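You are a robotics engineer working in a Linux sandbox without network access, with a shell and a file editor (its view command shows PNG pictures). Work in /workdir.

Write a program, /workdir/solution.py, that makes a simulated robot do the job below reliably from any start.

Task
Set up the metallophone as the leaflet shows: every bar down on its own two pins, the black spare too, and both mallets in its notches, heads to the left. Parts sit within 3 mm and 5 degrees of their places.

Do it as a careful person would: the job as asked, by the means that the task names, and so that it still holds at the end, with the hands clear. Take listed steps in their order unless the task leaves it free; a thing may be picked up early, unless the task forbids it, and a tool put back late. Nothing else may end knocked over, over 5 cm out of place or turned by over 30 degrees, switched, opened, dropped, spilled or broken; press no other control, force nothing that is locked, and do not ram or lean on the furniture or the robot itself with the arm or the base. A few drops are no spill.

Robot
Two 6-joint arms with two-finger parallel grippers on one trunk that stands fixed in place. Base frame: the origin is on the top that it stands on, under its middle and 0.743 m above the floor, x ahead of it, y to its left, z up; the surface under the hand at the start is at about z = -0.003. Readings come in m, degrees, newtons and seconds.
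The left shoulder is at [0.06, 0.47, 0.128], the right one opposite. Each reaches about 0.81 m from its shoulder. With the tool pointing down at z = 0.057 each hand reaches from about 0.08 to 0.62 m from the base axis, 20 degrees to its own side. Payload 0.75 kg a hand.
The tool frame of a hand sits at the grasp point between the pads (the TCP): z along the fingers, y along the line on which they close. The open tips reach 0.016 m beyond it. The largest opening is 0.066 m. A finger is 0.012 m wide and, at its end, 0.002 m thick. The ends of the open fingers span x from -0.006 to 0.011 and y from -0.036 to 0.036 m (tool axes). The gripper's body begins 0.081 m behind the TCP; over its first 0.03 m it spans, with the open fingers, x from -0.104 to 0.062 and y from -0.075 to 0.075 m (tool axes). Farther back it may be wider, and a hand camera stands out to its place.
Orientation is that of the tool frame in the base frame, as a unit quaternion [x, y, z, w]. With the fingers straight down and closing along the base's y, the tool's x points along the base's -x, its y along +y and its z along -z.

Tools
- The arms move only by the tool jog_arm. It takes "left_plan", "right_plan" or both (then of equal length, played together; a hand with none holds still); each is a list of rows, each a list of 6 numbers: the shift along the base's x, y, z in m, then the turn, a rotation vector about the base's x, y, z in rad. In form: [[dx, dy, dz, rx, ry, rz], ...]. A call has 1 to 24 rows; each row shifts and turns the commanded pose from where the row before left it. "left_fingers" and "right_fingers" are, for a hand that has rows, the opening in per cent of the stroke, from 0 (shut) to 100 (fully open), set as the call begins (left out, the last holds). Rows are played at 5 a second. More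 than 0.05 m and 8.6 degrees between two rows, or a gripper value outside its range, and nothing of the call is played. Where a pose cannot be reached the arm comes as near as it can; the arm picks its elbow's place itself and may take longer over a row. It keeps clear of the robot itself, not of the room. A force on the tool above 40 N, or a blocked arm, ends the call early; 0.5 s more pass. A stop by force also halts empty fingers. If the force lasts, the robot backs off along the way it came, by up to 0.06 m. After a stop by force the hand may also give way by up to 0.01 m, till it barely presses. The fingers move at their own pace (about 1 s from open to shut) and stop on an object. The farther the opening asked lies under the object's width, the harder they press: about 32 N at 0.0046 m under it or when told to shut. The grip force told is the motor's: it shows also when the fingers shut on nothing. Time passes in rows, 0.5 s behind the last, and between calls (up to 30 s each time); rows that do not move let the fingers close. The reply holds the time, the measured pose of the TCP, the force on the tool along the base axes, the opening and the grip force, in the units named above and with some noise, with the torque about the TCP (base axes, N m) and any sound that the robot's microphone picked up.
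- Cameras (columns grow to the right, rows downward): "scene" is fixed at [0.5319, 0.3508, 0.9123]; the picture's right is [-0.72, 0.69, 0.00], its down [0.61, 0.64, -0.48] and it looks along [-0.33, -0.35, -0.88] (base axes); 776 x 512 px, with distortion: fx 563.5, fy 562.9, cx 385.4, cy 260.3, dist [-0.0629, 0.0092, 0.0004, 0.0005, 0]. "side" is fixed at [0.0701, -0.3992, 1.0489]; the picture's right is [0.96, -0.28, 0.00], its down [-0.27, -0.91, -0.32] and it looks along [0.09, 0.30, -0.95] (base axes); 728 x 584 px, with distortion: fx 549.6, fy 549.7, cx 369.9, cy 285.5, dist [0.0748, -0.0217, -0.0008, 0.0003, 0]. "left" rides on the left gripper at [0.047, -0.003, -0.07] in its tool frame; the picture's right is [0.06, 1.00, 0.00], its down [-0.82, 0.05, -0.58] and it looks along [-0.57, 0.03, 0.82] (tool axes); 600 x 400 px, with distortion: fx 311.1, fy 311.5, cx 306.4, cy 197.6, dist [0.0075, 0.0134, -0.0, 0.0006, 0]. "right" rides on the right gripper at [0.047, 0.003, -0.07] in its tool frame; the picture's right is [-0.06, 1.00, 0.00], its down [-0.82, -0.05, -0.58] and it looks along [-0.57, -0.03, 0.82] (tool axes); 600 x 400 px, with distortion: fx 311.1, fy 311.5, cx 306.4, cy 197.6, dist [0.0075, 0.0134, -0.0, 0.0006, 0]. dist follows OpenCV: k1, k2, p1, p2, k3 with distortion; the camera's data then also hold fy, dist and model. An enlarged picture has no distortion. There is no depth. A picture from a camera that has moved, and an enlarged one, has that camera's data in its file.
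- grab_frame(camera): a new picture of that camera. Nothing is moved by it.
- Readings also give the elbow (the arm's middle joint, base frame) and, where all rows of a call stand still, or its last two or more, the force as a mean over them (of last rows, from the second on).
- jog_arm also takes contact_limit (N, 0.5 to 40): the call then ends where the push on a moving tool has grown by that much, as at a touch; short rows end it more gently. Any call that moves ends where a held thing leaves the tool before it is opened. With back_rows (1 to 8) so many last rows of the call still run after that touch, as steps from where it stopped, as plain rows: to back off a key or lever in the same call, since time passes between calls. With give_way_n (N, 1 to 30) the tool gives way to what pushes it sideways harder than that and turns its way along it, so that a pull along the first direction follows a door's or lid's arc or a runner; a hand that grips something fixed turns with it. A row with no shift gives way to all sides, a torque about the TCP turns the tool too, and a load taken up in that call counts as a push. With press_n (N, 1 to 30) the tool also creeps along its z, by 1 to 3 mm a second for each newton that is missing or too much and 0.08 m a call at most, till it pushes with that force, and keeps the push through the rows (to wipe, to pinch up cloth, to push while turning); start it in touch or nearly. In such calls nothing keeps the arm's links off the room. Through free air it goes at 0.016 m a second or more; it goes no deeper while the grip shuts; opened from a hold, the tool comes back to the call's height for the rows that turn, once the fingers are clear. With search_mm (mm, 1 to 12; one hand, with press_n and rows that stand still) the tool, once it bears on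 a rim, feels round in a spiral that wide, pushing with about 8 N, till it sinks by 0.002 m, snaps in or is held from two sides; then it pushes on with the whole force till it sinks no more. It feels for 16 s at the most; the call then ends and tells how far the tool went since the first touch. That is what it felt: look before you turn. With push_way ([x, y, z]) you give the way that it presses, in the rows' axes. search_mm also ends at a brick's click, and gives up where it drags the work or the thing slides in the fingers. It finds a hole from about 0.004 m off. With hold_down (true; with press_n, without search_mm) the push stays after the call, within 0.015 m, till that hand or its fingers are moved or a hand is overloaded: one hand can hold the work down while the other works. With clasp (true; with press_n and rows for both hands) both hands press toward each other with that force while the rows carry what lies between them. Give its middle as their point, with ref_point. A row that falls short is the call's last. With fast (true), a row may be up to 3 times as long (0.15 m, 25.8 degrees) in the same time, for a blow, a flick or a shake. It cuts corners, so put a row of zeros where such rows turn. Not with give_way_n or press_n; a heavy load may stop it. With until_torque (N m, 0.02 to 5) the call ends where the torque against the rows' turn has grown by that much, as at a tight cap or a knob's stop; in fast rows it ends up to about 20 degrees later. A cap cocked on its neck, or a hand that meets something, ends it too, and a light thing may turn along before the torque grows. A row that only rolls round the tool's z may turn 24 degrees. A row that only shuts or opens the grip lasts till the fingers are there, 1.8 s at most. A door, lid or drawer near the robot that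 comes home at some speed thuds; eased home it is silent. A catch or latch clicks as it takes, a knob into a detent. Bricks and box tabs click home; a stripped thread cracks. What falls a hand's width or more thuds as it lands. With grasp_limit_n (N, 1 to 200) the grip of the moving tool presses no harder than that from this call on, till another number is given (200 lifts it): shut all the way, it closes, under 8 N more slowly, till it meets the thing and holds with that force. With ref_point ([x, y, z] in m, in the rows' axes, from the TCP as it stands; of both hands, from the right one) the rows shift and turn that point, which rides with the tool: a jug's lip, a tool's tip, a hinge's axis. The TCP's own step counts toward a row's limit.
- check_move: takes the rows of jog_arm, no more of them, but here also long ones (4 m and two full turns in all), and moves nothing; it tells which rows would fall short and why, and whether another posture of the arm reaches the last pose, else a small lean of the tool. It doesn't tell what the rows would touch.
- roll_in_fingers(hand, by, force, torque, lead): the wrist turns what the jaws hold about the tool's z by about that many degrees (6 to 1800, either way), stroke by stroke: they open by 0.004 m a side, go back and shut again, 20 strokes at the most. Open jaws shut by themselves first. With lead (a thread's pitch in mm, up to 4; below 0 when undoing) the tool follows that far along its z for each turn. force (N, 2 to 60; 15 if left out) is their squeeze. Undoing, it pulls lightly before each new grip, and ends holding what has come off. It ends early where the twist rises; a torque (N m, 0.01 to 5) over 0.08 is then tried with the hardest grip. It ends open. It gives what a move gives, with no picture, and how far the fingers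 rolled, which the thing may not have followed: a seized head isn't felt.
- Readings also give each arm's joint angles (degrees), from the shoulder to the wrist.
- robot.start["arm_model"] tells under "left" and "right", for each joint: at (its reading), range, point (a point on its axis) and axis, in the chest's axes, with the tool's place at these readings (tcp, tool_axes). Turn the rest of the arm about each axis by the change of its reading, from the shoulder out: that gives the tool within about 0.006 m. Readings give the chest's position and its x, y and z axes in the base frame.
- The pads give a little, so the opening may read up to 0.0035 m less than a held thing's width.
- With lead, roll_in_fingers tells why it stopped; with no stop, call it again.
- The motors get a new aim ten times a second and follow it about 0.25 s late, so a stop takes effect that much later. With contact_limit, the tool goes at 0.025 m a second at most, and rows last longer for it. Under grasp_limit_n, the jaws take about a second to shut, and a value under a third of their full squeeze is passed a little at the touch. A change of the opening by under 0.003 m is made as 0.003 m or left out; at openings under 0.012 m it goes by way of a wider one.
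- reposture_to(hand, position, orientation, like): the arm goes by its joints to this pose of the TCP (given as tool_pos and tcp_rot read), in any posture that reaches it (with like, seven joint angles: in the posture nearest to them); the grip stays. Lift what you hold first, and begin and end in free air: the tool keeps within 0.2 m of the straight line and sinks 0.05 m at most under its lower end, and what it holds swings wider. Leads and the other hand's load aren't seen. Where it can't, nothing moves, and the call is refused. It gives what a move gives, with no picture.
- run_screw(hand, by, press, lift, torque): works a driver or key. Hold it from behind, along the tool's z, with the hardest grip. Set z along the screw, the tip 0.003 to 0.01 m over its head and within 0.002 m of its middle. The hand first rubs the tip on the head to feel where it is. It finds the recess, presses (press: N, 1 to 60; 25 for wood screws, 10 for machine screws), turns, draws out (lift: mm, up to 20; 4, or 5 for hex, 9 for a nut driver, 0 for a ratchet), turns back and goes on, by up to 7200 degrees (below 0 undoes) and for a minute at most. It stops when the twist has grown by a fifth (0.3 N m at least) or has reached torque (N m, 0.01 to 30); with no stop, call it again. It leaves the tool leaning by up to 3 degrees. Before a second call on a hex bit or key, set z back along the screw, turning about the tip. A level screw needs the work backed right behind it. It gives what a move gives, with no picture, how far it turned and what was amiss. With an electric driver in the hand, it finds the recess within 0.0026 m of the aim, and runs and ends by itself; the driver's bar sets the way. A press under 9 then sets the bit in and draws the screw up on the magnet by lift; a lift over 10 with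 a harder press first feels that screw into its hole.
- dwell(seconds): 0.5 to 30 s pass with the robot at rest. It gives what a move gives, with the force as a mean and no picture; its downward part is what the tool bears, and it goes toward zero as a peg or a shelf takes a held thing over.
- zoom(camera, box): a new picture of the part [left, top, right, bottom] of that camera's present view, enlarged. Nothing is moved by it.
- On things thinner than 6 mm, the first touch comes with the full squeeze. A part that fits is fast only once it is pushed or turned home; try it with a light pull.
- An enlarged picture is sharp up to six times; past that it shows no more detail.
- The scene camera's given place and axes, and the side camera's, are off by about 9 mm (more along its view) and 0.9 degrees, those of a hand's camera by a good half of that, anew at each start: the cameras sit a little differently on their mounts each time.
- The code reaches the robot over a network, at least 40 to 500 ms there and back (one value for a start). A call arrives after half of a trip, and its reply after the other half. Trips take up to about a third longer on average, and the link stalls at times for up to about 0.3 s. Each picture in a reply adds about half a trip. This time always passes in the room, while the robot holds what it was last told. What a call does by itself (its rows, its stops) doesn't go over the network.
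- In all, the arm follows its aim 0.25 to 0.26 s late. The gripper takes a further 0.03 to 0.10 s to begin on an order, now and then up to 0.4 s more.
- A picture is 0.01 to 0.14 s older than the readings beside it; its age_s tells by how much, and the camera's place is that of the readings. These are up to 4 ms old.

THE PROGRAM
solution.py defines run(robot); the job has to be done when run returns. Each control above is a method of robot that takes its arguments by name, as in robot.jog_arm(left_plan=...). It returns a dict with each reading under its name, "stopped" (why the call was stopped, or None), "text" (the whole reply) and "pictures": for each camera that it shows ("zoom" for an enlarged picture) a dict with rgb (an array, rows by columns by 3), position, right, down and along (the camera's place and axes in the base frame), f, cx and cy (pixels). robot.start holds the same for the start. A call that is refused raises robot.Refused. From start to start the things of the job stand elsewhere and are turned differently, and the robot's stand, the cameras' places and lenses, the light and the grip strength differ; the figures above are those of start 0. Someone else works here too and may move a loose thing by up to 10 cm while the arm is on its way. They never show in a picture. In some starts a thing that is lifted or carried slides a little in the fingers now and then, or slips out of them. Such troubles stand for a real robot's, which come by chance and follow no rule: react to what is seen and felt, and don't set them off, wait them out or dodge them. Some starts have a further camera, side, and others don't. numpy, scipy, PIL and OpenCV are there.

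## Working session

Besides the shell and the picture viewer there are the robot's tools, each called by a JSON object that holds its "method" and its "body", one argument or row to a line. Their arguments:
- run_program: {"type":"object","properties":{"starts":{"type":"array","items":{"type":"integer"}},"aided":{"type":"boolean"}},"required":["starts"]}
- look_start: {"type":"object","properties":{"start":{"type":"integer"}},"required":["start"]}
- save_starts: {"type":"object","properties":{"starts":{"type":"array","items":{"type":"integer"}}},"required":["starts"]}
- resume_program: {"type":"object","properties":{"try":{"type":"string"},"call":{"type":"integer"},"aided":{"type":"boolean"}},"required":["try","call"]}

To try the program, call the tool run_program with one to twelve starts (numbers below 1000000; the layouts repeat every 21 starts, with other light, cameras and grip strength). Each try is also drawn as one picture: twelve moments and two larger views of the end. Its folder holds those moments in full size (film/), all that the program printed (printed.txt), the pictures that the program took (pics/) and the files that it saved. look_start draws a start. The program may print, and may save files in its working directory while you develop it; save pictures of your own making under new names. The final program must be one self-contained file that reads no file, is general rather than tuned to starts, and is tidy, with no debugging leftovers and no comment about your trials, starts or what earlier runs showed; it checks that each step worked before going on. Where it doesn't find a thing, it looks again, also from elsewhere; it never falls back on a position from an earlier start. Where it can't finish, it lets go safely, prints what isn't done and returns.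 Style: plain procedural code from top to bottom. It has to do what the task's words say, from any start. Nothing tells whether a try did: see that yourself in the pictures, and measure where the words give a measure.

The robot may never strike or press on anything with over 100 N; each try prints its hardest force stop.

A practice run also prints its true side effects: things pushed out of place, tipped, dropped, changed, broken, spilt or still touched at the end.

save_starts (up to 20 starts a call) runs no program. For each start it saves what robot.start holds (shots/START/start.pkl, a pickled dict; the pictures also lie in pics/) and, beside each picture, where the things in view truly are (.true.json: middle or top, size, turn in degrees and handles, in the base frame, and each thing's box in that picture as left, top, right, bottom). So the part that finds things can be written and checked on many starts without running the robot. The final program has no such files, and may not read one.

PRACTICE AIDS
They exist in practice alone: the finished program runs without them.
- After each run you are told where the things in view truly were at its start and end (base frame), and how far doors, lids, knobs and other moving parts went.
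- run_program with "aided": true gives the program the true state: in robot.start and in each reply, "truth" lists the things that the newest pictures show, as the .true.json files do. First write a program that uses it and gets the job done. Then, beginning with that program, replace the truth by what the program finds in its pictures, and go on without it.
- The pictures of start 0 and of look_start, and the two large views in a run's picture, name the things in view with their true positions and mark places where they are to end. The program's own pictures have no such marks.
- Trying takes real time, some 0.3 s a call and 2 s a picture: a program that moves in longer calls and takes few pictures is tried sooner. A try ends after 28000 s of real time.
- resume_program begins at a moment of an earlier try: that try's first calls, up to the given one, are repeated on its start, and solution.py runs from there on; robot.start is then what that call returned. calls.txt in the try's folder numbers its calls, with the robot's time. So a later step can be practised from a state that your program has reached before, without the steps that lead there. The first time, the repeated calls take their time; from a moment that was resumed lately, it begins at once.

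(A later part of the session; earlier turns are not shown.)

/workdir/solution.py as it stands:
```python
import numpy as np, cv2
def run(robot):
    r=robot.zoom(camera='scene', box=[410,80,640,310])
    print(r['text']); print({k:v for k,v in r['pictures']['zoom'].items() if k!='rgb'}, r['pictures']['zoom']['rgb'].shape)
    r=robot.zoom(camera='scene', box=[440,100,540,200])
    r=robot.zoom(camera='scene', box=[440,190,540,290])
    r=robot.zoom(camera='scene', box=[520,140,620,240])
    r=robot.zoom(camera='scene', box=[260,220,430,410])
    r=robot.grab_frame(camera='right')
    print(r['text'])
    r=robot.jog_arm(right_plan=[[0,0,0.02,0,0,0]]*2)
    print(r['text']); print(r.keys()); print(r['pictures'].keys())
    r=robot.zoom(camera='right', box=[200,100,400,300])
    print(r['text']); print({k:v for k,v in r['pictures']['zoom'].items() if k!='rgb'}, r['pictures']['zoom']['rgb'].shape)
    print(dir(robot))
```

```bash
cd /workdir; ls runs/003_start3 runs/003_start3/*; cat runs/003_start3/printed.txt | head -30; cat runs/003_start3/calls.txt
```

```text
runs/003_start3/calls.txt
runs/003_start3/film.png
runs/003_start3/printed.txt
runs/003_start3/solution.py

runs/003_start3:
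calls.txt
film
film.png
pics
printed.txt
solution.py

runs/003_start3/film:
00_0s.png
01_0s.png
02_0s.png
03_0s.png
04_0s.png
05_0s.png
06_3s.png
07_3s.png
08_3s.png
09_3s.png
10_3s.png
11_3s.png

runs/003_start3/pics:
000_left.json
000_left.png
000_right.json
000_right.png
000_scene.json
000_scene.png
000_side.json
000_side.png
001_zoom.json
001_zoom.png
002_zoom.json
002_zoom.png
003_zoom.json
003_zoom.png
004_zoom.json
004_zoom.png
005_zoom.json
005_zoom.png
006_right.json
006_right.png
008_zoom.json
008_zoom.png
2.18 times; it has an f, cx and cy of its own
{'position': array([-0.1209, -0.4672,  0.9641]), 'right': array([ 0.7414, -0.671 ,  0.    ]), 'down': array([-0.5343, -0.5904, -0.6049]), 'along': array([ 0.4059,  0.4485, -0.7963]), 'f': 1136.5, 'cx': 77.1, 'cy': 402.9, 'age_s': 0.053} (513, 776, 3)
taken
time: 2.7
left_tool_pos: [0.4115, 0.3787, 0.2292]
left_tcp_rot: [0.002, 1.0, 0.004, -0.01]
left_force: [-1.2, 1.1, -1.0]
left_torque: [-0.01, -0.09, 0.01]
left_gripper_width: 0.0659
left_grip_force: 0.1
left_joint angles: [14.6, 1.5, 0.0, 88.0, -0.2, 91.7, 14.4]
left_elbow: [0.125, 0.4529, 0.4259]
right_tool_pos: [0.286, 0.0012, 0.2228]
right_tcp_rot: [-0.005, 1.0, -0.013, -0.007]
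right_force: [-3.9, -7.0, -2.8]
right_torque: [0.0, -0.02, 0.0]
right_gripper_width: 0.0659
right_grip_force: 0.0
right_joint angles: [64.3, 46.6, 0.0, 17.3, 0.1, 117.8, 63.7]
right_elbow: [0.1719, -0.237, 0.2909]
right hand out of reach, approached as far as the arm can: row 1 (row 1: the arm is stretched; short by 0.003 m and 0.0 degrees)
right joints allow a turn about the tool's z of: [110.0, -230.0]
chest position: [0.0, -0.0001, 0.128]
chest axes: [[1.0, 0.0, 0.0], [0.0, 1.0, 0.0], [0.0, 0.0, 1.0]]
dict_keys(['stopped', 'text', 'time', 'left_tool_pos', 'left_tcp_rot', 'left_force', 'left_torque', 'left_gripper_width', 'left_grip_force', 'left_joint angles', 'left_elbow', 'right_tool_pos', 'right_tcp_rot', 'right_force', 'right_torque', 'right_gripper_width', 'right_grip_force', 'right_joint angles', 'right_elbow', 'right hand out of reach, approached as far as the arm can', "right joints allow a turn about the tool's z of", 'chest position', 'chest axes', 'truth', 'pictures'])
dict_keys([])
1.98 times; it has an f, cx and cy of its own
{'position': array([0.2392, 0.0054, 0.2938]), 'right': array([ 0.0486,  0.9985, -0.0256]), 'down': array([ 0.8246, -0.0257,  0.5651]), 'along': array([ 0.5635, -0.0486, -0.8246]), 'f': 616.8, 'cx': 312.7, 'cy': 193.0, 'age_s': 0.05} (396, 600, 3)
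['Refused', '__class__', '__copy__', '__deepcopy__', '__delattr__', '__dict__', '__dir__', '__doc__', '__eq__', '__firstlineno__', '__format__', '__ge__', '__getattr__', '__getattribute__', '__getstate__', '__gt__', '__hash__', '__init__', '__init_subclass__', '__le__', '__lt__', '__module__', '__ne__', '__new__', '__reduce__', '__reduce_ex__', '__repr__', '__setattr__', '__sizeof__', '__static_attributes__', '__str__', '__subclasshook__', '__weakref__', '_answer', '_n', 'start']
1 0.2 s zoom
2 0.5 s zoom
3 0.8 s zoom
4 1.1 s zoom
5 1.4 s zoom
6 1.7 s grab_frame
7 2.7 s jog_arm
8 2.9 s zoom
```

View /workdir/runs/004_start9/pics/000_side.png

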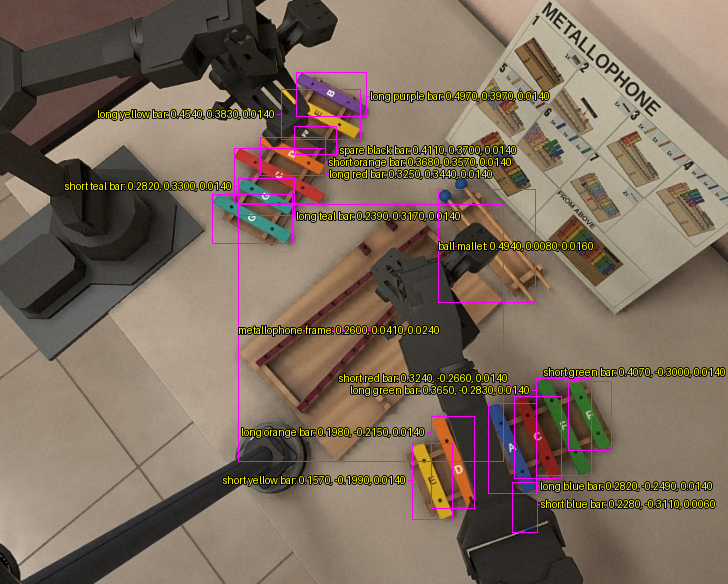

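View /workdir/runs/003_start3/pics/001_zoom.png

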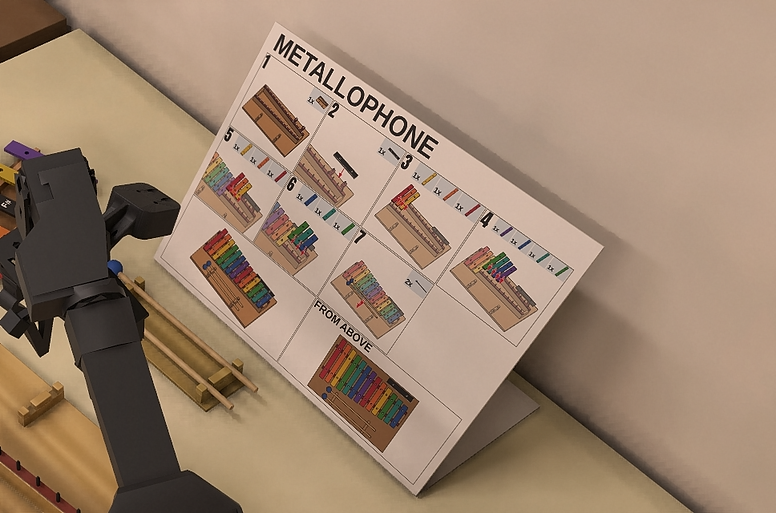

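View /workdir/runs/003_start3/pics/003_zoom.png

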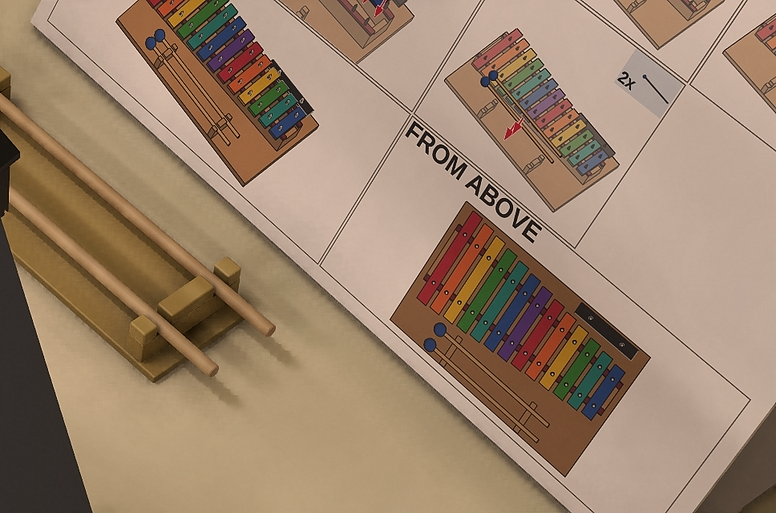

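View /workdir/runs/003_start3/pics/005_zoom.png

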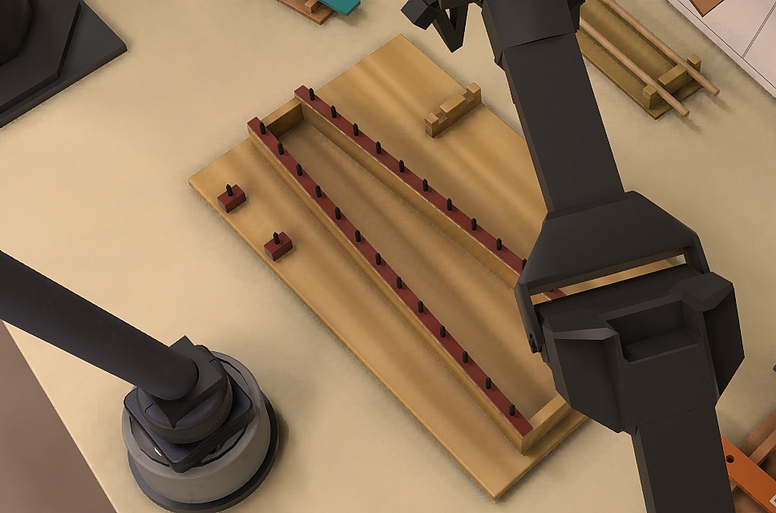

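View /workdir/runs/003_start3/pics/008_zoom.png

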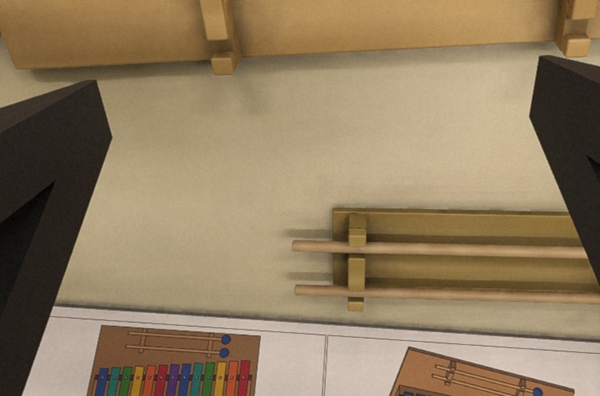

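```bash
cd /workdir; cat > explib.py <<'E'
import numpy as np, cv2, pickle
from scipy.spatial.transform import Rotation as Rot
LOG=[]
class S: pass
def Rdown(yaw):
    return Rot.from_euler('z',yaw,degrees=True).as_matrix()@np.diag([-1.,1,-1])
def pose(r,h): return np.array(r[h+'_tool_pos']), Rot.from_quat(r[h+'_tcp_rot']).as_matrix()
def rec(r,tag=''):
    LOG.append((tag,{k:v for k,v in r.items() if k not in('pictures',)}))
    if 'left_tool_pos' in r: S.r=r
    return r
def go(robot,h,p,R,step=0.03,fing=None,it=1,**kw):
    for k in range(it):
        p0,R0=pose(S.r,h)
        d=np.array(p)-p0; w=Rot.from_matrix(R@R0.T).as_rotvec()
        n=int(max(1,np.ceil(np.linalg.norm(d)/step),np.ceil(np.degrees(np.linalg.norm(w))/8)))
        rows=[[*map(float,d/n),*map(float,w/n)]]*n+[[0.]*6]
        while rows:
            a={h+'_plan':rows[:24]}; rows=rows[24:]
            if fing is not None: a[h+'_fingers']=fing
            r=rec(robot.jog_arm(**a,**kw),'go')
        p1,R1=pose(r,h)
        print('go',h,np.round(p,4),'err mm',np.round((p1-p)*1000,1),'rot',np.round(np.degrees(Rot.from_matrix(R1@R.T).as_rotvec()),2),r['stopped'],r[h+'_force'],[v for k,v in r.items() if 'reach' in k],r['time'])
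    return r
E
cat explib.py > solution.py; cat >> solution.py <<'E'
def run(robot):
    rec(robot.start)
    go(robot,'left',[0.25,0.30,0.2],Rdown(0),it=2)
    go(robot,'right',[0.16,-0.10,0.19],Rdown(0),it=3)
    robot.grab_frame(camera='right')
    for b in ([0,0,300,200],[300,0,600,200],[150,0,450,200]): robot.zoom(camera='right',box=b)
    go(robot,'right',[0.2,-0.12,0.10],Rdown(0),it=3,fing=35)
    robot.grab_frame(camera='right')
    robot.zoom(camera='right',box=[200,20,400,150])
    go(robot,'right',[0.2,-0.16,0.16],Rdown(90),it=2,fing=100)
    robot.grab_frame(camera='right')
    robot.zoom(camera='right',box=[150,0,450,200])
    go(robot,'right',[0.36,-0.15,0.20],Rdown(0),it=2)
    robot.grab_frame(camera='right')
    for b in ([200,200,400,333],[200,267,400,400]): robot.zoom(camera='right',box=b)
    go(robot,'right',[0.3,-0.39,0.12],Rdown(-19+90),it=2)
    robot.grab_frame(camera='right')
    go(robot,'right',[0.295,-0.398,0.07],Rdown(-19+90),it=2,fing=55)
    robot.grab_frame(camera='right')
    robot.zoom(camera='right',box=[200,20,400,150])
    for k in range(8):
        r=rec(robot.jog_arm(right_plan=[[0.001,0,0,0,0,0],[0]*6])); print(r['right_tool_pos'],r['right_tcp_rot'],r['right_force'])
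    for k in range(12):
        r=rec(robot.jog_arm(right_plan=[[-0.001,0,0,0,0,0],[0]*6])); print(r['right_tool_pos'],r['right_tcp_rot'],r['right_force'])
    for k in range(8):
        r=rec(robot.jog_arm(right_plan=[[0,0,0.001,0,0,0],[0]*6])); print(r['right_tool_pos'],r['right_tcp_rot'],r['right_force'])
    for k in range(16):
        r=rec(robot.jog_arm(right_plan=[[0,0,-0.001,0,0,0],[0]*6])); print(r['right_tool_pos'],r['right_tcp_rot'],r['right_force'])
    for k in range(3):
        r=rec(robot.jog_arm(right_plan=[[0]*6]*3)); print(r['right_tool_pos'],r['right_tcp_rot'],r['right_force'])
    print(robot.check_move(right_plan=[[0,0.5,0,0,0,0]]))
    pickle.dump(LOG,open('log.pkl','wb'))
E
```

```text
(no output)
```

{"method": "run_program", "body": {
  "starts": [6],
  "aided": true
}}

```text
start 6: the program ran to its end; ended at 80 s after 78 calls; force stops 0; side effects: none; picture: runs/005_start6/film.png
truly, at the start (base frame, m): metallophone frame middle [0.2, -0.058, 0.022], turned -92.0 degrees; long red bar middle [0.152, 0.277, 0.011], turned 0.0 degrees; long orange bar middle [0.21, -0.369, 0.011], turned -19.0 degrees; long yellow bar middle [0.287, 0.277, 0.011], turned 0.0 degrees; long green bar middle [0.38, -0.426, 0.011], turned -19.0 degrees; long teal bar middle [0.062, 0.278, 0.011], turned 0.0 degrees; long blue bar middle [0.295, -0.398, 0.011], turned -19.0 degrees; long purple bar middle [0.332, 0.277, 0.011], turned 0.0 degrees; short red bar middle [0.338, -0.412, 0.011], turned -19.0 degrees; short orange bar middle [0.197, 0.277, 0.011], turned 0.0 degrees; short yellow bar middle [0.167, -0.354, 0.011], turned -19.0 degrees; short green bar middle [0.423, -0.441, 0.011], turned -19.0 degrees; short teal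 bar middle [0.107, 0.278, 0.011], turned 0.0 degrees; short blue bar middle [0.252, -0.383, 0.011], turned -19.0 degrees; spare black bar middle [0.242, 0.277, 0.011], turned 0.0 degrees; ball mallet middle [0.362, -0.063, 0.014], turned -92.0 degrees
truly, at the end (base frame, m): metallophone frame middle [0.2, -0.058, 0.022], turned -92.0 degrees; long red bar middle [0.152, 0.277, 0.011], turned 0.0 degrees; long orange bar middle [0.21, -0.369, 0.011], turned -19.0 degrees; long yellow bar middle [0.287, 0.277, 0.011], turned 0.0 degrees; long green bar middle [0.38, -0.426, 0.011], turned -19.0 degrees; long teal bar middle [0.062, 0.278, 0.011], turned 0.0 degrees; long blue bar middle [0.295, -0.398, 0.011], turned -19.0 degrees; long purple bar middle [0.332, 0.277, 0.011], turned 0.0 degrees; short red bar middle [0.338, -0.412, 0.011], turned -19.0 degrees; short orange bar middle [0.197, 0.277, 0.011], turned 0.0 degrees; short yellow bar middle [0.167, -0.354, 0.011], turned -19.0 degrees; short green bar middle [0.423, -0.441, 0.011], turned -19.0 degrees; short teal bar middle [0.107, 0.278, 0.011], turned 0.0 degrees; short blue bar middle [0.252, -0.383, 0.011], turned -19.0 degrees; spare black bar middle [0.242, 0.277, 0.011], turned 0.0 degrees; ball mallet middle [0.362, -0.063, 0.014], turned -92.0 degrees
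 degrees; no clear posture reaches the last pose from here; it does with the tool turned by [28.0, -10.0, 0.0] degrees about the base axes)', 'truth': [{'name': 'metallophone frame', 'centre': [0.2, -0.058, 0.022], 'size': [0.38, 0.236, 0.058], 'yaw': -92.0, 'tilt': 0, 'foot_top_z': [-0.007, 0.051]}, {'name': 'long red bar', 'centre': [0.152, 0.277, 0.011], 'size': [0.02, 0.172, 0.005], 'yaw': 0.0, 'tilt': 0, 'foot_top_z': [0.009, 0.014]}, {'name': 'long orange bar', 'centre': [0.21, -0.369, 0.011], 'size': [0.02, 0.165, 0.005], 'yaw': -19.0, 'tilt': 0, 'foot_top_z': [0.009, 0.014]}, {'name': 'long yellow bar', 'centre': [0.287, 0.277, 0.011], 'size': [0.02, 0.159, 0.005], 'yaw': 0.0, 'tilt': 0, 'foot_top_z': [0.009, 0.014]}, {'name': 'long green bar', 'centre': [0.38, -0.426, 0.011], 'size': [0.02, 0.152, 0.005], 'yaw': -19.0, 'tilt': 0, 'foot_top_z': [0.009, 0.014]}, {'name': 'long teal bar', 'centre': [0.062, 0.278, 0.011], 'size': [0.02, 0.146, 0.005], 'yaw': 0.0, 'tilt': 0, 'foot_top_z': [0.009, 0.014]}, {'name': 'long blue bar', 'centre': [0.295, -0.398, 0.011], 'size': [0.02, 0.139, 0.005], 'yaw': -19.0, 'tilt': 0, 'foot_top_z': [0.009, 0.014]}, {'name': 'long purple bar', 'centre': [0.332, 0.277, 0.011], 'size': [0.02, 0.133, 0.005], 'yaw': 0.0, 'tilt': 0, 'foot_top_z': [0.009, 0.014]}, {'name': 'short red bar', 'centre': [0.338, -0.412, 0.011], 'size': [0.02, 0.126, 0.005], 'yaw': -19.0, 'tilt': 0, 'foot_top_z': [0.009, 0.014]}, {'name': 'short orange bar', 'centre': [0.197, 0.277, 0.011], 'size': [0.02, 0.12, 0.005], 'yaw': 0.0, 'tilt': 0, 'foot_top_z': [0.009, 0.014]}, {'name': 'short yellow bar', 'centre': [0.167, -0.354, 0.011], 'size': [0.02, 0.113, 0.005], 'yaw': -19.0, 'tilt': 0, 'foot_top_z': [0.009, 0.014]}, {'name': 'short green bar', 'centre': [0.423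, -0.441, 0.011], 'size': [0.02, 0.107, 0.005], 'yaw': -19.0, 'tilt': 0, 'foot_top_z': [0.009, 0.014]}, {'name': 'short teal bar', 'centre': [0.107, 0.278, 0.011], 'size': [0.02, 0.1, 0.005], 'yaw': 0.0, 'tilt': 0, 'foot_top_z': [0.009, 0.014]}, {'name': 'short blue bar', 'centre': [0.252, -0.383, 0.011], 'size': [0.02, 0.094, 0.005], 'yaw': -19.0, 'tilt': 0, 'foot_top_z': [0.009, 0.014]}, {'name': 'spare black bar', 'centre': [0.242, 0.277, 0.011], 'size': [0.02, 0.114, 0.005], 'yaw': 0.0, 'tilt': 0, 'foot_top_z': [0.009, 0.014]}, {'name': 'ball mallet', 'centre': [0.362, -0.063, 0.014], 'size': [0.244, 0.022, 0.022], 'yaw': -92.0, 'tilt': 9, 'foot_top_z': [0.002, 0.027]}], 'pictures': {}}
```

```bash
cd /workdir; d=$(ls -d runs/* | tail -1); cat $d/printed.txt | cut -c1-900; ls $d $d/pics
```

```text
go left [0.25 0.3  0.2 ] err mm [0.7 2.5 4.2] rot [ 0.34 -0.11  0.11] None [5.1, -2.1, 2.8] [] 2.0
go left [0.25 0.3  0.2 ] err mm [ 0.7  0.  -0.1] rot [-0.34 -0.34  0.23] None [5.0, -2.8, 2.9] [] 3.1
go right [ 0.16 -0.1   0.19] err mm [2.2 0.1 1.7] rot [-0.34  0.11  0.23] None [3.2, 7.3, 1.0] [] 5.3
go right [ 0.16 -0.1   0.19] err mm [ 0.  -0.2  0. ] rot [ 0.11 -0.34 -0.46] None [3.7, 7.5, 1.2] [] 6.4
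go right [ 0.16 -0.1   0.19] err mm [-0.2 -0.1  0. ] rot [ 0.11 -0.34 -0.34] None [2.8, 5.7, 1.0] [] 7.5
go right [ 0.2  -0.12  0.1 ] err mm [-3.8  0.4  7.1] rot [ 0.92 -0.23  0.57] None [0.0, 1.7, 3.0] [] 10.1
go right [ 0.2  -0.12  0.1 ] err mm [-1.5 -1.2 -1.2] rot [-0.23  0.23  0.23] None [-1.6, -2.4, 1.4] [] 11.1
go right [ 0.2  -0.12  0.1 ] err mm [-0.2 -1.7 -1.6] rot [-0.34  0.11  0.23] None [-2.1, -3.1, 0.5] [] 12.2
go right [ 0.2  -0.16  0.16] err mm [-0.7  0.1 -7.7] rot [-1.86  1.7  -0.32] None [-1.7, 0.5, -3.2] [] 15.9
go right [ 0.2  -0.16  0.16] err mm [2.1 2.5 3.9] rot [ 0.97 -0.   -0.16] None [1.4, 4.7, 0.5] [] 17.0
go right [ 0.36 -0.15  0.2 ] err mm [-1.4 -1.8 -0.4] rot [-1.95 -0.23  0.57] None [-6.6, -5.9, -3.9] [] 20.7
go right [ 0.36 -0.15  0.2 ] err mm [ 1.3  1.5 -0.6] rot [-0.23 -0.23  0.  ] None [-1.4, -1.1, 0.5] [] 21.8
go right [ 0.3  -0.39  0.12] err mm [0.7 1.6 5.3] rot [ 0.95  2.23 -0.47] None [5.7, 3.4, 0.5] [] 25.2
go right [ 0.3  -0.39  0.12] err mm [ 1.3 -2.4  1.4] rot [ 0.04 -0.25 -0.12] None [5.4, 0.6, 0.4] [] 26.2
go right [ 0.295 -0.398  0.07 ] err mm [-1.1  2.2  1.5] rot [ 0.28 -0.79 -0.12] None [0.7, 2.2, 2.0] [] 27.7
go right [ 0.295 -0.398  0.07 ] err mm [-2.4 -1.6 -2.5] rot [-0.11  0.35  0.04] None [-2.5, 0.2, 0.4] [] 28.8
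[0.2921, -0.3995, 0.0667] [-0.581, 0.814, 0.002, -0.006] [-4.4, -0.6, -0.9]
[0.2924, -0.4003, 0.0668] [-0.581, 0.814, 0.002, -0.007] [-5.4, -0.7, -1.3]
[0.2936, -0.4009, 0.0668] [-0.581, 0.814, 0.003, -0.008] [-5.3, 0.9, -0.6]
[0.2944, -0.4005, 0.067] [-0.581, 0.814, 0.003, -0.008] [-5.7, 0.4, -0.9]
[0.2951, -0.4002, 0.0668] [-0.581, 0.814, 0.003, -0.008] [-5.4, 0.2, -1.6]
[0.2963, -0.4007, 0.066] [-0.581, 0.814, 0.003, -0.009] [-5.3, -0.7, -0.1]
[0.2964, -0.4006, 0.0661] [-0.581, 0.814, 0.003, -0.009] [-4.3, 0.2, -1.4]
[0.2977, -0.4004, 0.0662] [-0.581, 0.814, 0.003, -0.009] [-5.0, -0.3, -0.5]
[0.2978, -0.4008, 0.0662] [-0.581, 0.814, 0.003, -0.009] [-3.3, -0.4, -0.4]
[0.2978, -0.4008, 0.0662] [-0.581, 0.814, 0.003, -0.009] [-1.6, 0.2, -1.2]
[0.2978, -0.4008, 0.0662] [-0.581, 0.814, 0.003, -0.009] [-0.8, 0.7, -1.0]
[0.2978, -0.4008, 0.0663] [-0.581, 0.814, 0.003, -0.009] [2.7, 0.1, -1.0]
[0.2978, -0.4008, 0.0664] [-0.581, 0.814, 0.003, -0.009] [3.7, 1.2, -1.3]
[0.2978, -0.4007, 0.0677] [-0.581, 0.814, 0.002, -0.006] [5.6, 1.6, -0.2]
[0.2971, -0.4008, 0.0675] [-0.581, 0.814, 0.002, -0.006] [4.8, 1.3, 0.0]
[0.2965, -0.401, 0.0678] [-0.581, 0.814, 0.002, -0.006] [6.1, 0.4, -1.3]
[0.2959, -0.4011, 0.068] [-0.581, 0.814, 0.002, -0.006] [6.4, 1.0, 0.1]
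[0.2948, -0.4017, 0.0682] [-0.58, 0.815, 0.002, -0.005] [5.2, 0.6, -0.7]
[0.2934, -0.4017, 0.069] [-0.58, 0.815, 0.002, -0.005] [5.7, 0.2, -1.0]
[0.2914, -0.4014, 0.068] [-0.58, 0.815, 0.002, -0.006] [5.3, 0.3, -0.1]
[0.2909, -0.4011, 0.0687] [-0.58, 0.815, 0.002, -0.007] [4.4, 1.3, -1.9]
[0.2904, -0.4013, 0.0689] [-0.58, 0.815, 0.003, -0.008] [3.4, 0.1, -1.7]
[0.2895, -0.4015, 0.0695] [-0.58, 0.815, 0.003, -0.009] [3.2, -0.1, -2.9]
[0.2888, -0.4017, 0.0699] [-0.58, 0.815, 0.004, -0.01] [2.3, -0.5, -3.1]
[0.2888, -0.4017, 0.0699] [-0.58, 0.815, 0.004, -0.01] [1.2, -0.2, -2.7]
[0.2877, -0.4019, 0.0711] [-0.58, 0.815, 0.004, -0.011] [0.2, 1.0, -1.9]
[0.2876, -0.4019, 0.0711] [-0.58, 0.815, 0.004, -0.011] [-1.2, -0.5, -4.3]
[0.2871, -0.4021, 0.0717] [-0.58, 0.815, 0.005, -0.013] [0.0, -0.3, -3.5]
[0.2871, -0.4021, 0.0717] [-0.58, 0.815, 0.005, -0.013] [-0.9, 0.1, -2.7]
[0.2878, -0.4019, 0.0716] [-0.58, 0.815, 0.004, -0.011] [0.0, -0.6, -2.2]
[0.289, -0.4016, 0.0716] [-0.58, 0.815, 0.003, -0.009] [-0.1, -0.4, -1.2]
[0.2896, -0.4012, 0.0715] [-0.58, 0.815, 0.002, -0.007] [-1.1, -1.5, -0.2]
[0.2902, -0.4011, 0.0716] [-0.58, 0.815, 0.001, -0.005] [0.8, -0.3, 0.6]
[0.2909, -0.4012, 0.0715] [-0.58, 0.815, 0.002, -0.004] [-0.2, -1.3, 2.7]
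[0.2917, -0.4005, 0.0713] [-0.58, 0.815, 0.001, -0.002] [-0.3, 0.2, 2.0]
[0.292, -0.4004, 0.0708] [-0.58, 0.815, 0.0, -0.001] [0.7, 1.8, 1.3]
[0.2924, -0.4007, 0.0702] [-0.58, 0.815, 0.0, -0.001] [0.4, 0.7, 3.0]
[0.2922, -0.4005, 0.0693] [-0.58, 0.815, 0.001, 0.0] [1.2, -0.6, 3.6]
[0.2925, -0.4004, 0.0679] [-0.58, 0.815, 0.0, 0.0] [1.4, 0.1, 2.8]
[0.2924, -0.4004, 0.0675] [-0.58, 0.815, 0.0, 0.0] [0.6, -0.2, 2.2]
[0.2929, -0.4005, 0.0658] [-0.58, 0.815, 0.0, -0.001] [1.6, -0.1, 3.1]
[0.2926, -0.4005, 0.0647] [-0.58, 0.815, 0.0, -0.001] [2.0, -1.3, 2.9]
[0.2929, -0.4004, 0.064] [-0.58, 0.815, 0.0, -0.001] [0.9, 0.4, 3.0]
[0.2929, -0.4004, 0.0623] [-0.58, 0.815, 0.0, -0.001] [1.1, 0.6, 3.3]
[0.2929, -0.4004, 0.0623] [-0.58, 0.815, 0.0, -0.001] [1.3, 0.4, 3.0]
[0.2929, -0.4004, 0.0623] [-0.58, 0.815, 0.0, -0.001] [1.7, 0.6, 2.5]
[0.2929, -0.4004, 0.0623] [-0.58, 0.815, 0.0, -0.001] [1.3, -0.2, 3.1]
{'stopped': None, 'text': 'right hand would fall short: row 1 (row 1: the arm is stretched; short by 0.027 m and 0.0 degrees; no clear posture reaches the last pose from here; it does with the tool turned by [28.0, -10.0, 0.0] degrees about the base axes)', 'right hand would fall short': 'row 1 (row 1: the arm is stretched; short by 0.027 m and 0.0 degrees; no clear posture reaches the last pose from here; it does with the tool turned by [28.0, -10.0, 0.0] degrees about the base axes)', 'truth': [{'name': 'metallophone frame', 'centre': [0.2, -0.058, 0.022], 'size': [0.38, 0.236, 0.058], 'yaw': -92.0, 'tilt': 0, 'foot_top_z': [-0.007, 0.051]}, {'name': 'long red bar', 'centre': [0.152, 0.277, 0.011], 'size': [0.02, 0.172, 0.005], 'yaw': 0.0, 'tilt': 0, 'foot_top_z': [0.009, 0.014]}, {'name': 'long orange bar', 'centre': [0.21, -0.369, 0.011], 'size': [0.02, 0.165, 0.005], 'yaw':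 -19.0, '
runs/005_start6:
calls.txt
film
film.png
log.pkl
pics
printed.txt
solution.py

runs/005_start6/pics:
000_left.json
000_left.png
000_right.json
000_right.png
000_scene.json
000_scene.png
000_side.json
000_side.png
007_right.json
007_right.png
008_zoom.json
008_zoom.png
009_zoom.json
009_zoom.png
010_zoom.json
010_zoom.png
015_right.json
015_right.png
016_zoom.json
016_zoom.png
020_right.json
020_right.png
021_zoom.json
021_zoom.png
024_right.json
024_right.png
025_zoom.json
025_zoom.png
027_zoom.json
027_zoom.png
030_right.json
030_right.png
034_right.json
034_right.png
035_zoom.json
035_zoom.png
```

```bash
cd /workdir; cat > mont.py <<'E'
import sys
from PIL import Image, ImageDraw
def mont(files,out='m0.png',cols=3,scale=1.0):
    ims=[Image.open(f).convert('RGB') for f in files]
    if scale!=1: ims=[i.resize((int(i.width*scale),int(i.height*scale)),Image.LANCZOS) for i in ims]
    w=max(i.width for i in ims);h=max(i.height for i in ims)
    rows=(len(ims)+cols-1)//cols
    W=Image.new('RGB',(w*cols,h*rows))
    for k,(im,f) in enumerate(zip(ims,files)):
        ImageDraw.Draw(im).text((3,3),f.split('/')[-1],fill=(255,255,0))
        W.paste(im,((k%cols)*w,(k//cols)*h))
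    W.save(out)
if __name__=='__main__':
    mont(sys.argv[3:],cols=int(sys.argv[1]),scale=float(sys.argv[2]))
E
cd runs/005_start6/pics; python3 /workdir/mont.py 3 1 00[789]*.png 01*.png 02*.png 03*.png; mv m0.png /workdir/
```

```text
(no output)
```

View /workdir/m0.png

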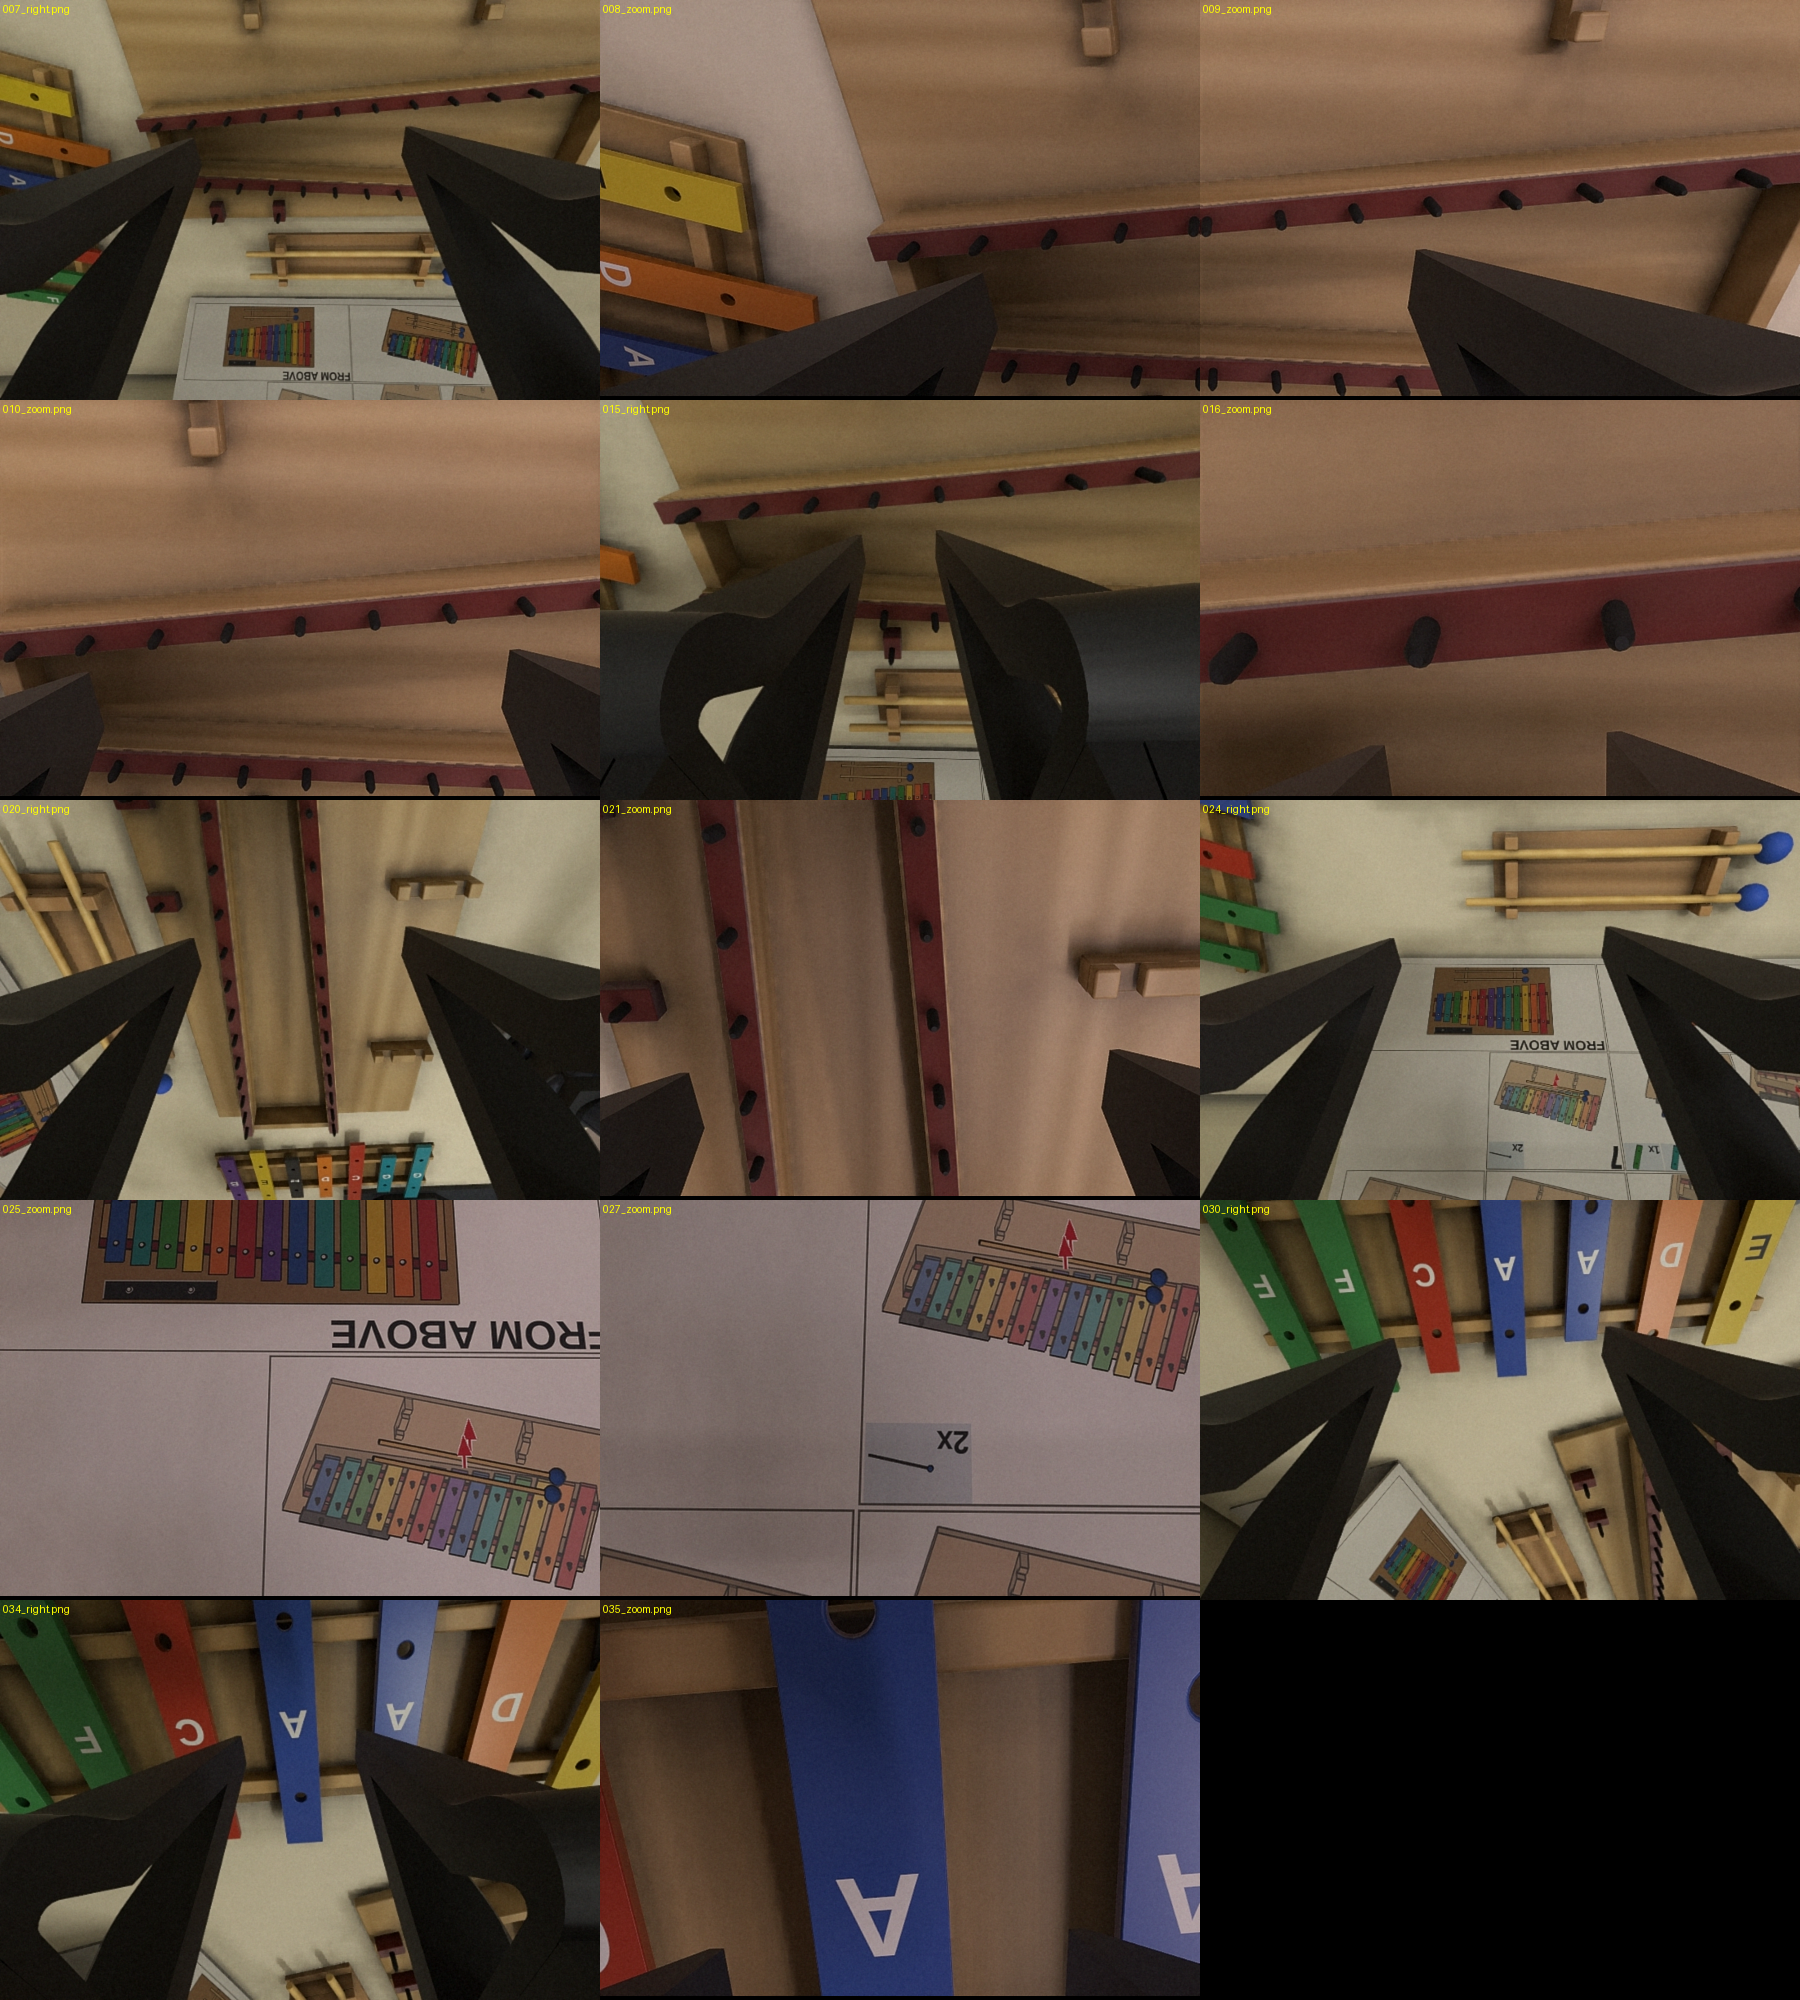

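```bash
cd /workdir; cat explib.py > solution.py; cat >> solution.py <<'E'
def px(pic,P):
    d=np.array(P)-pic['position']; z=d@pic['along']
    return np.array([pic['cx']+pic['f']*(d@pic['right'])/z, pic['cy']+pic['f']*(d@pic['down'])/z])
def zoomat(robot,cam,P,w):
    pic=S.pic[cam]; u=px(pic,P); H,W=pic['rgb'].shape[:2]; h=w*H/W
    l=np.clip(u[0]-w/2,0,W-w); t=np.clip(u[1]-h/2,0,H-h)
    robot.zoom(camera=cam,box=[int(l),int(t),int(l+w),int(t+h)])
def grab(robot,cam):
    S.pic[cam]=robot.grab_frame(camera=cam)['pictures'][cam]
def run(robot):
    rec(robot.start); S.pic=dict(robot.start['pictures'])
    # start 18: frame (0.243,-0.021) yaw -88
    go(robot,'left',[0.3,0.55,0.2],Rdown(0))
    go(robot,'right',[0.3,-0.5,0.2],Rdown(0))
    for cam in ('scene','side'):
        grab(robot,cam)
        zoomat(robot,cam,[0.243,-0.021,0.02],330)
        zoomat(robot,cam,[0.3,-0.15,0.03],130)
        zoomat(robot,cam,[0.16,-0.08,0.02],130)
        zoomat(robot,cam,[0.2,0.09,0.02],130)
        zoomat(robot,cam,[0.432,-0.035,0.02],180)
    go(robot,'right',[0.24,-0.13,0.17],Rdown(90),it=2); grab(robot,'right')
    go(robot,'right',[0.17,-0.15,0.08],Rdown(90),it=2); grab(robot,'right'); zoomat(robot,'right',[0.157,-0.08,0.015],150);zoomat(robot,'right',[0.157,0.06,0.015],100)
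    go(robot,'right',[0.29,-0.2,0.10],Rdown(90),it=2); grab(robot,'right'); zoomat(robot,'right',[0.29,-0.1,0.045],150)
    go(robot,'right',[0.29,-0.1,0.10],Rdown(0),it=2); grab(robot,'right'); zoomat(robot,'right',[0.34,-0.12,0.03],200)
    go(robot,'right',[0.17,-0.02,0.16],Rdown(0),it=2); grab(robot,'right'); zoomat(robot,'right',[0.157,-0.02,0.015],300)
    go(robot,'right',[0.17,-0.02,0.12],Rdown(180),it=2); grab(robot,'right')
    go(robot,'right',[0.3,-0.02,0.14],Rdown(180),it=2); grab(robot,'right')
    R=Rot.from_euler('y',-15,degrees=True).as_matrix()@Rdown(0)
    go(robot,'right',[0.43,-0.08,0.14],R,it=2); grab(robot,'right')
    robot.zoom(camera='right',box=[180,60,420,220])
    robot.zoom(camera='right',box=[180,160,420,320])
    go(robot,'right',[0.3,-0.5,0.2],Rdown(0))
    go(robot,'left',[0.28,0.1,0.15],Rdown(0),it=2); grab(robot,'left')
    go(robot,'left',[0.24,0.15,0.15],Rdown(-90),it=2); grab(robot,'left')
    go(robot,'left',[0.4,0.09,0.12],Rdown(-90),it=2); grab(robot,'left');zoomat(robot,'left',[0.42,0.06,0.02],200)
    go(robot,'left',[0.2,0.1,0.15],Rdown(-180),it=2); grab(robot,'left')
    go(robot,'left',[0.35,0.55,0.15],Rdown(0),it=1)
    for f in (100,70,45,30,10,0):
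        r=rec(robot.jog_arm(left_plan=[[0]*6]*5,left_fingers=f)); print(f,r['left_gripper_width'],r['left_grip_force'],r['time']); grab(robot,'left')
    robot.jog_arm(left_plan=[[0]*6]*5,left_fingers=35)
    grab(robot,'scene');zoomat(robot,'scene',[0.35,0.55,0.22],250)
    go(robot,'left',[0.35,0.55,0.15],Rdown(-90),it=1)
    zoomat(robot,'scene',[0.35,0.55,0.22],250)
    pickle.dump(LOG,open('log.pkl','wb'))
E
```

```text
(no output)
```

{"method": "run_program", "body": {
  "starts": [18],
  "aided": true
}}

```text
start 18: the program ran to its end; ended at 82 s after 77 calls; force stops 0; side effects: none; picture: runs/006_start18/film.png
truly, at the start (base frame, m): metallophone frame middle [0.243, -0.021, 0.025], turned -88.0 degrees; long red bar middle [0.17, 0.314, 0.015], turned 19.0 degrees; long orange bar middle [0.392, -0.32, 0.015], turned 11.0 degrees; long yellow bar middle [0.297, 0.358, 0.015], turned 19.0 degrees; long green bar middle [0.569, -0.286, 0.015], turned 11.0 degrees; long teal bar middle [0.085, 0.284, 0.015], turned 19.0 degrees; long blue bar middle [0.48, -0.303, 0.015], turned 11.0 degrees; long purple bar middle [0.34, 0.373, 0.015], turned 19.0 degrees; short red bar middle [0.525, -0.295, 0.015], turned 11.0 degrees; short orange bar middle [0.212, 0.328, 0.015], turned 19.0 degrees; short yellow bar middle [0.348, -0.329, 0.015], turned 11.0 degrees; short green bar middle [0.613, -0.278, 0.015], turned 11.0 degrees; short teal bar middle [0.127, 0.299, 0.015], turned 19.0 degrees; short blue bar middle [0.436, -0.312, 0.015], turned 11.0 degrees; spare black bar middle [0.255, 0.343, 0.015], turned 19.0 degrees; ball mallet middle [0.432, -0.035, 0.017], turned -81.0 degrees
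truly, at the end (base frame, m): metallophone frame middle [0.243, -0.021, 0.025], turned -88.0 degrees; long red bar middle [0.17, 0.314, 0.015], turned 19.0 degrees; long orange bar middle [0.392, -0.32, 0.015], turned 11.0 degrees; long yellow bar middle [0.297, 0.358, 0.015], turned 19.0 degrees; long green bar middle [0.569, -0.286, 0.015], turned 11.0 degrees; long teal bar middle [0.085, 0.284, 0.015], turned 19.0 degrees; long blue bar middle [0.48, -0.303, 0.015], turned 11.0 degrees; long purple bar middle [0.34, 0.373, 0.015], turned 19.0 degrees; short red bar middle [0.525, -0.295, 0.015], turned 11.0 degrees; short orange bar middle [0.212, 0.328, 0.015], turned 19.0 degrees; short yellow bar middle [0.348, -0.329, 0.015], turned 11.0 degrees; short green bar middle [0.613, -0.278, 0.015], turned 11.0 degrees; short teal bar middle [0.127, 0.299, 0.015], turned 19.0 degrees; short blue bar middle [0.436, -0.312, 0.015], turned 11.0 degrees; spare black bar middle [0.255, 0.343, 0.015], turned 19.0 degrees; ball mallet middle [0.432, -0.035, 0.017], turned -81.0 degrees
17 -0.02  0.16] err mm [1.9 1.6 5.2] rot [ 0.11 -0.57  0.46] None [0.2, -5.0, -1.8] [] 27.0
go right [ 0.17 -0.02  0.16] err mm [0.7 2.  0.9] rot [ 0.34 -0.46  0.  ] None [1.5, 2.8, 1.7] [] 28.1
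go right [ 0.17 -0.02  0.12] err mm [-0.3 -2.1 -0.4] rot [-2.18  0.34 -0.57] None [1.2, 2.9, 1.9] [] 33.9
go right [ 0.17 -0.02  0.12] err mm [ 0.1 -0.7 -7.9] rot [-1.15  0.    0.  ] None [1.7, 8.0, 0.0] [] 35.0
go right [ 0.3  -0.02  0.14] err mm [-3.3 -1.2  5.5] rot [0.92 0.34 0.46] None [-4.8, -8.8, -1.5] [] 37.0
go right [ 0.3  -0.02  0.14] err mm [-0.3 -0.2 -0.2] rot [ 0.11 -0.    0.23] None [-4.2, -9.1, -2.3] [] 38.0
go right [ 0.43 -0.08  0.14] err mm [-92.3  45.2   0.3] rot [  15.27    0.67 -124.63] None [-6.3, -9.8, -2.6] ['row 8 (row 8: joint 6 at its end (1 is at the shoulder); short by 0.008 m and 8.0 degrees)'] 40.5
go right [ 0.43 -0.08  0.14] err mm [-92.3  45.3   0.4] rot [  15.27    0.67 -124.63] None [-3.6, -5.9, -1.6] ['row 1 (row 1: joint 6 at its end (1 is at the shoulder); short by 0.008 m and 8.0 degrees)'] 41.3
go right [ 0.3 -0.5  0.2] err mm [ 37.8 465.7 -59.9] rot [  -0.99   -7.64 -125.75] None [0.6, 2.9, 1.6] ['row 1 (row 1: joint 6 at its end (1 is at the shoulder); short by 0.028 m and 8.0 degrees)'] 42.7
go left [0.28 0.1  0.15] err mm [ 4.5 10.  -6.6] rot [ 1.37 -0.11  1.37] None [-2.0, 12.9, -1.1] [] 46.7
go left [0.28 0.1  0.15] err mm [ 7.6  7.6 -6.2] rot [1.72 0.34 1.6 ] None [-3.8, 21.0, -6.0] [] 47.8
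go left [0.24 0.15 0.15] err mm [ -9.7 -18.3   2.4] rot [ 0.81  3.89 -1.86] None [4.2, -7.1, 0.8] [] 51.2
go left [0.24 0.15 0.15] err mm [-4.2 -2.4  0.8] rot [-0.08  0.24 -1.46] None [3.4, -6.5, 1.5] [] 52.2
go left [0.4  0.09 0.12] err mm [-10.7  -3.9   8.9] rot [-1.46 -0.49 -2.27] None [-14.0, 13.9, 4.9] [] 54.5
go left [0.4  0.09 0.12] err mm [-3.8 -8.   6.4] rot [-1.22 -0.08 -1.94] None [-15.1, 14.9, 8.2] [] 55.5
go left [0.2  0.1  0.15] err mm [ 16.9  15.5 -15.3] rot [ 1.38 -0.8   5.27] None [2.8, -7.5, 0.3] [] 59.2
go left [0.2  0.1  0.15] err mm [-0.8  4.1 -2.9] rot [ 0.34  0.34 -0.11] None [-0.3, -0.2, -3.8] [] 60.2
go left [0.35 0.55 0.15] err mm [-111.8 -334.3    6.7] rot [  1.88   1.44 131.83] None [2.4, -5.3, 0.4] ['row 7 (row 7: joint 6 at its end (1 is at the shoulder); short by 0.018 m and 7.0 degrees)'] 62.5
100 0.066 0.1 64.1
70 0.046 0.1 66.1
45 0.03 0.0 68.1
30 0.02 0.0 70.3
10 0.006 0.2 72.3
0 0.0 25.7 74.4
go left [0.35 0.55 0.15] err mm [-5.5 -2.9 -0.5] rot [ 0.89  1.05 -0.08] None [-5.4, -1.2, -1.8] [] 81.8
```

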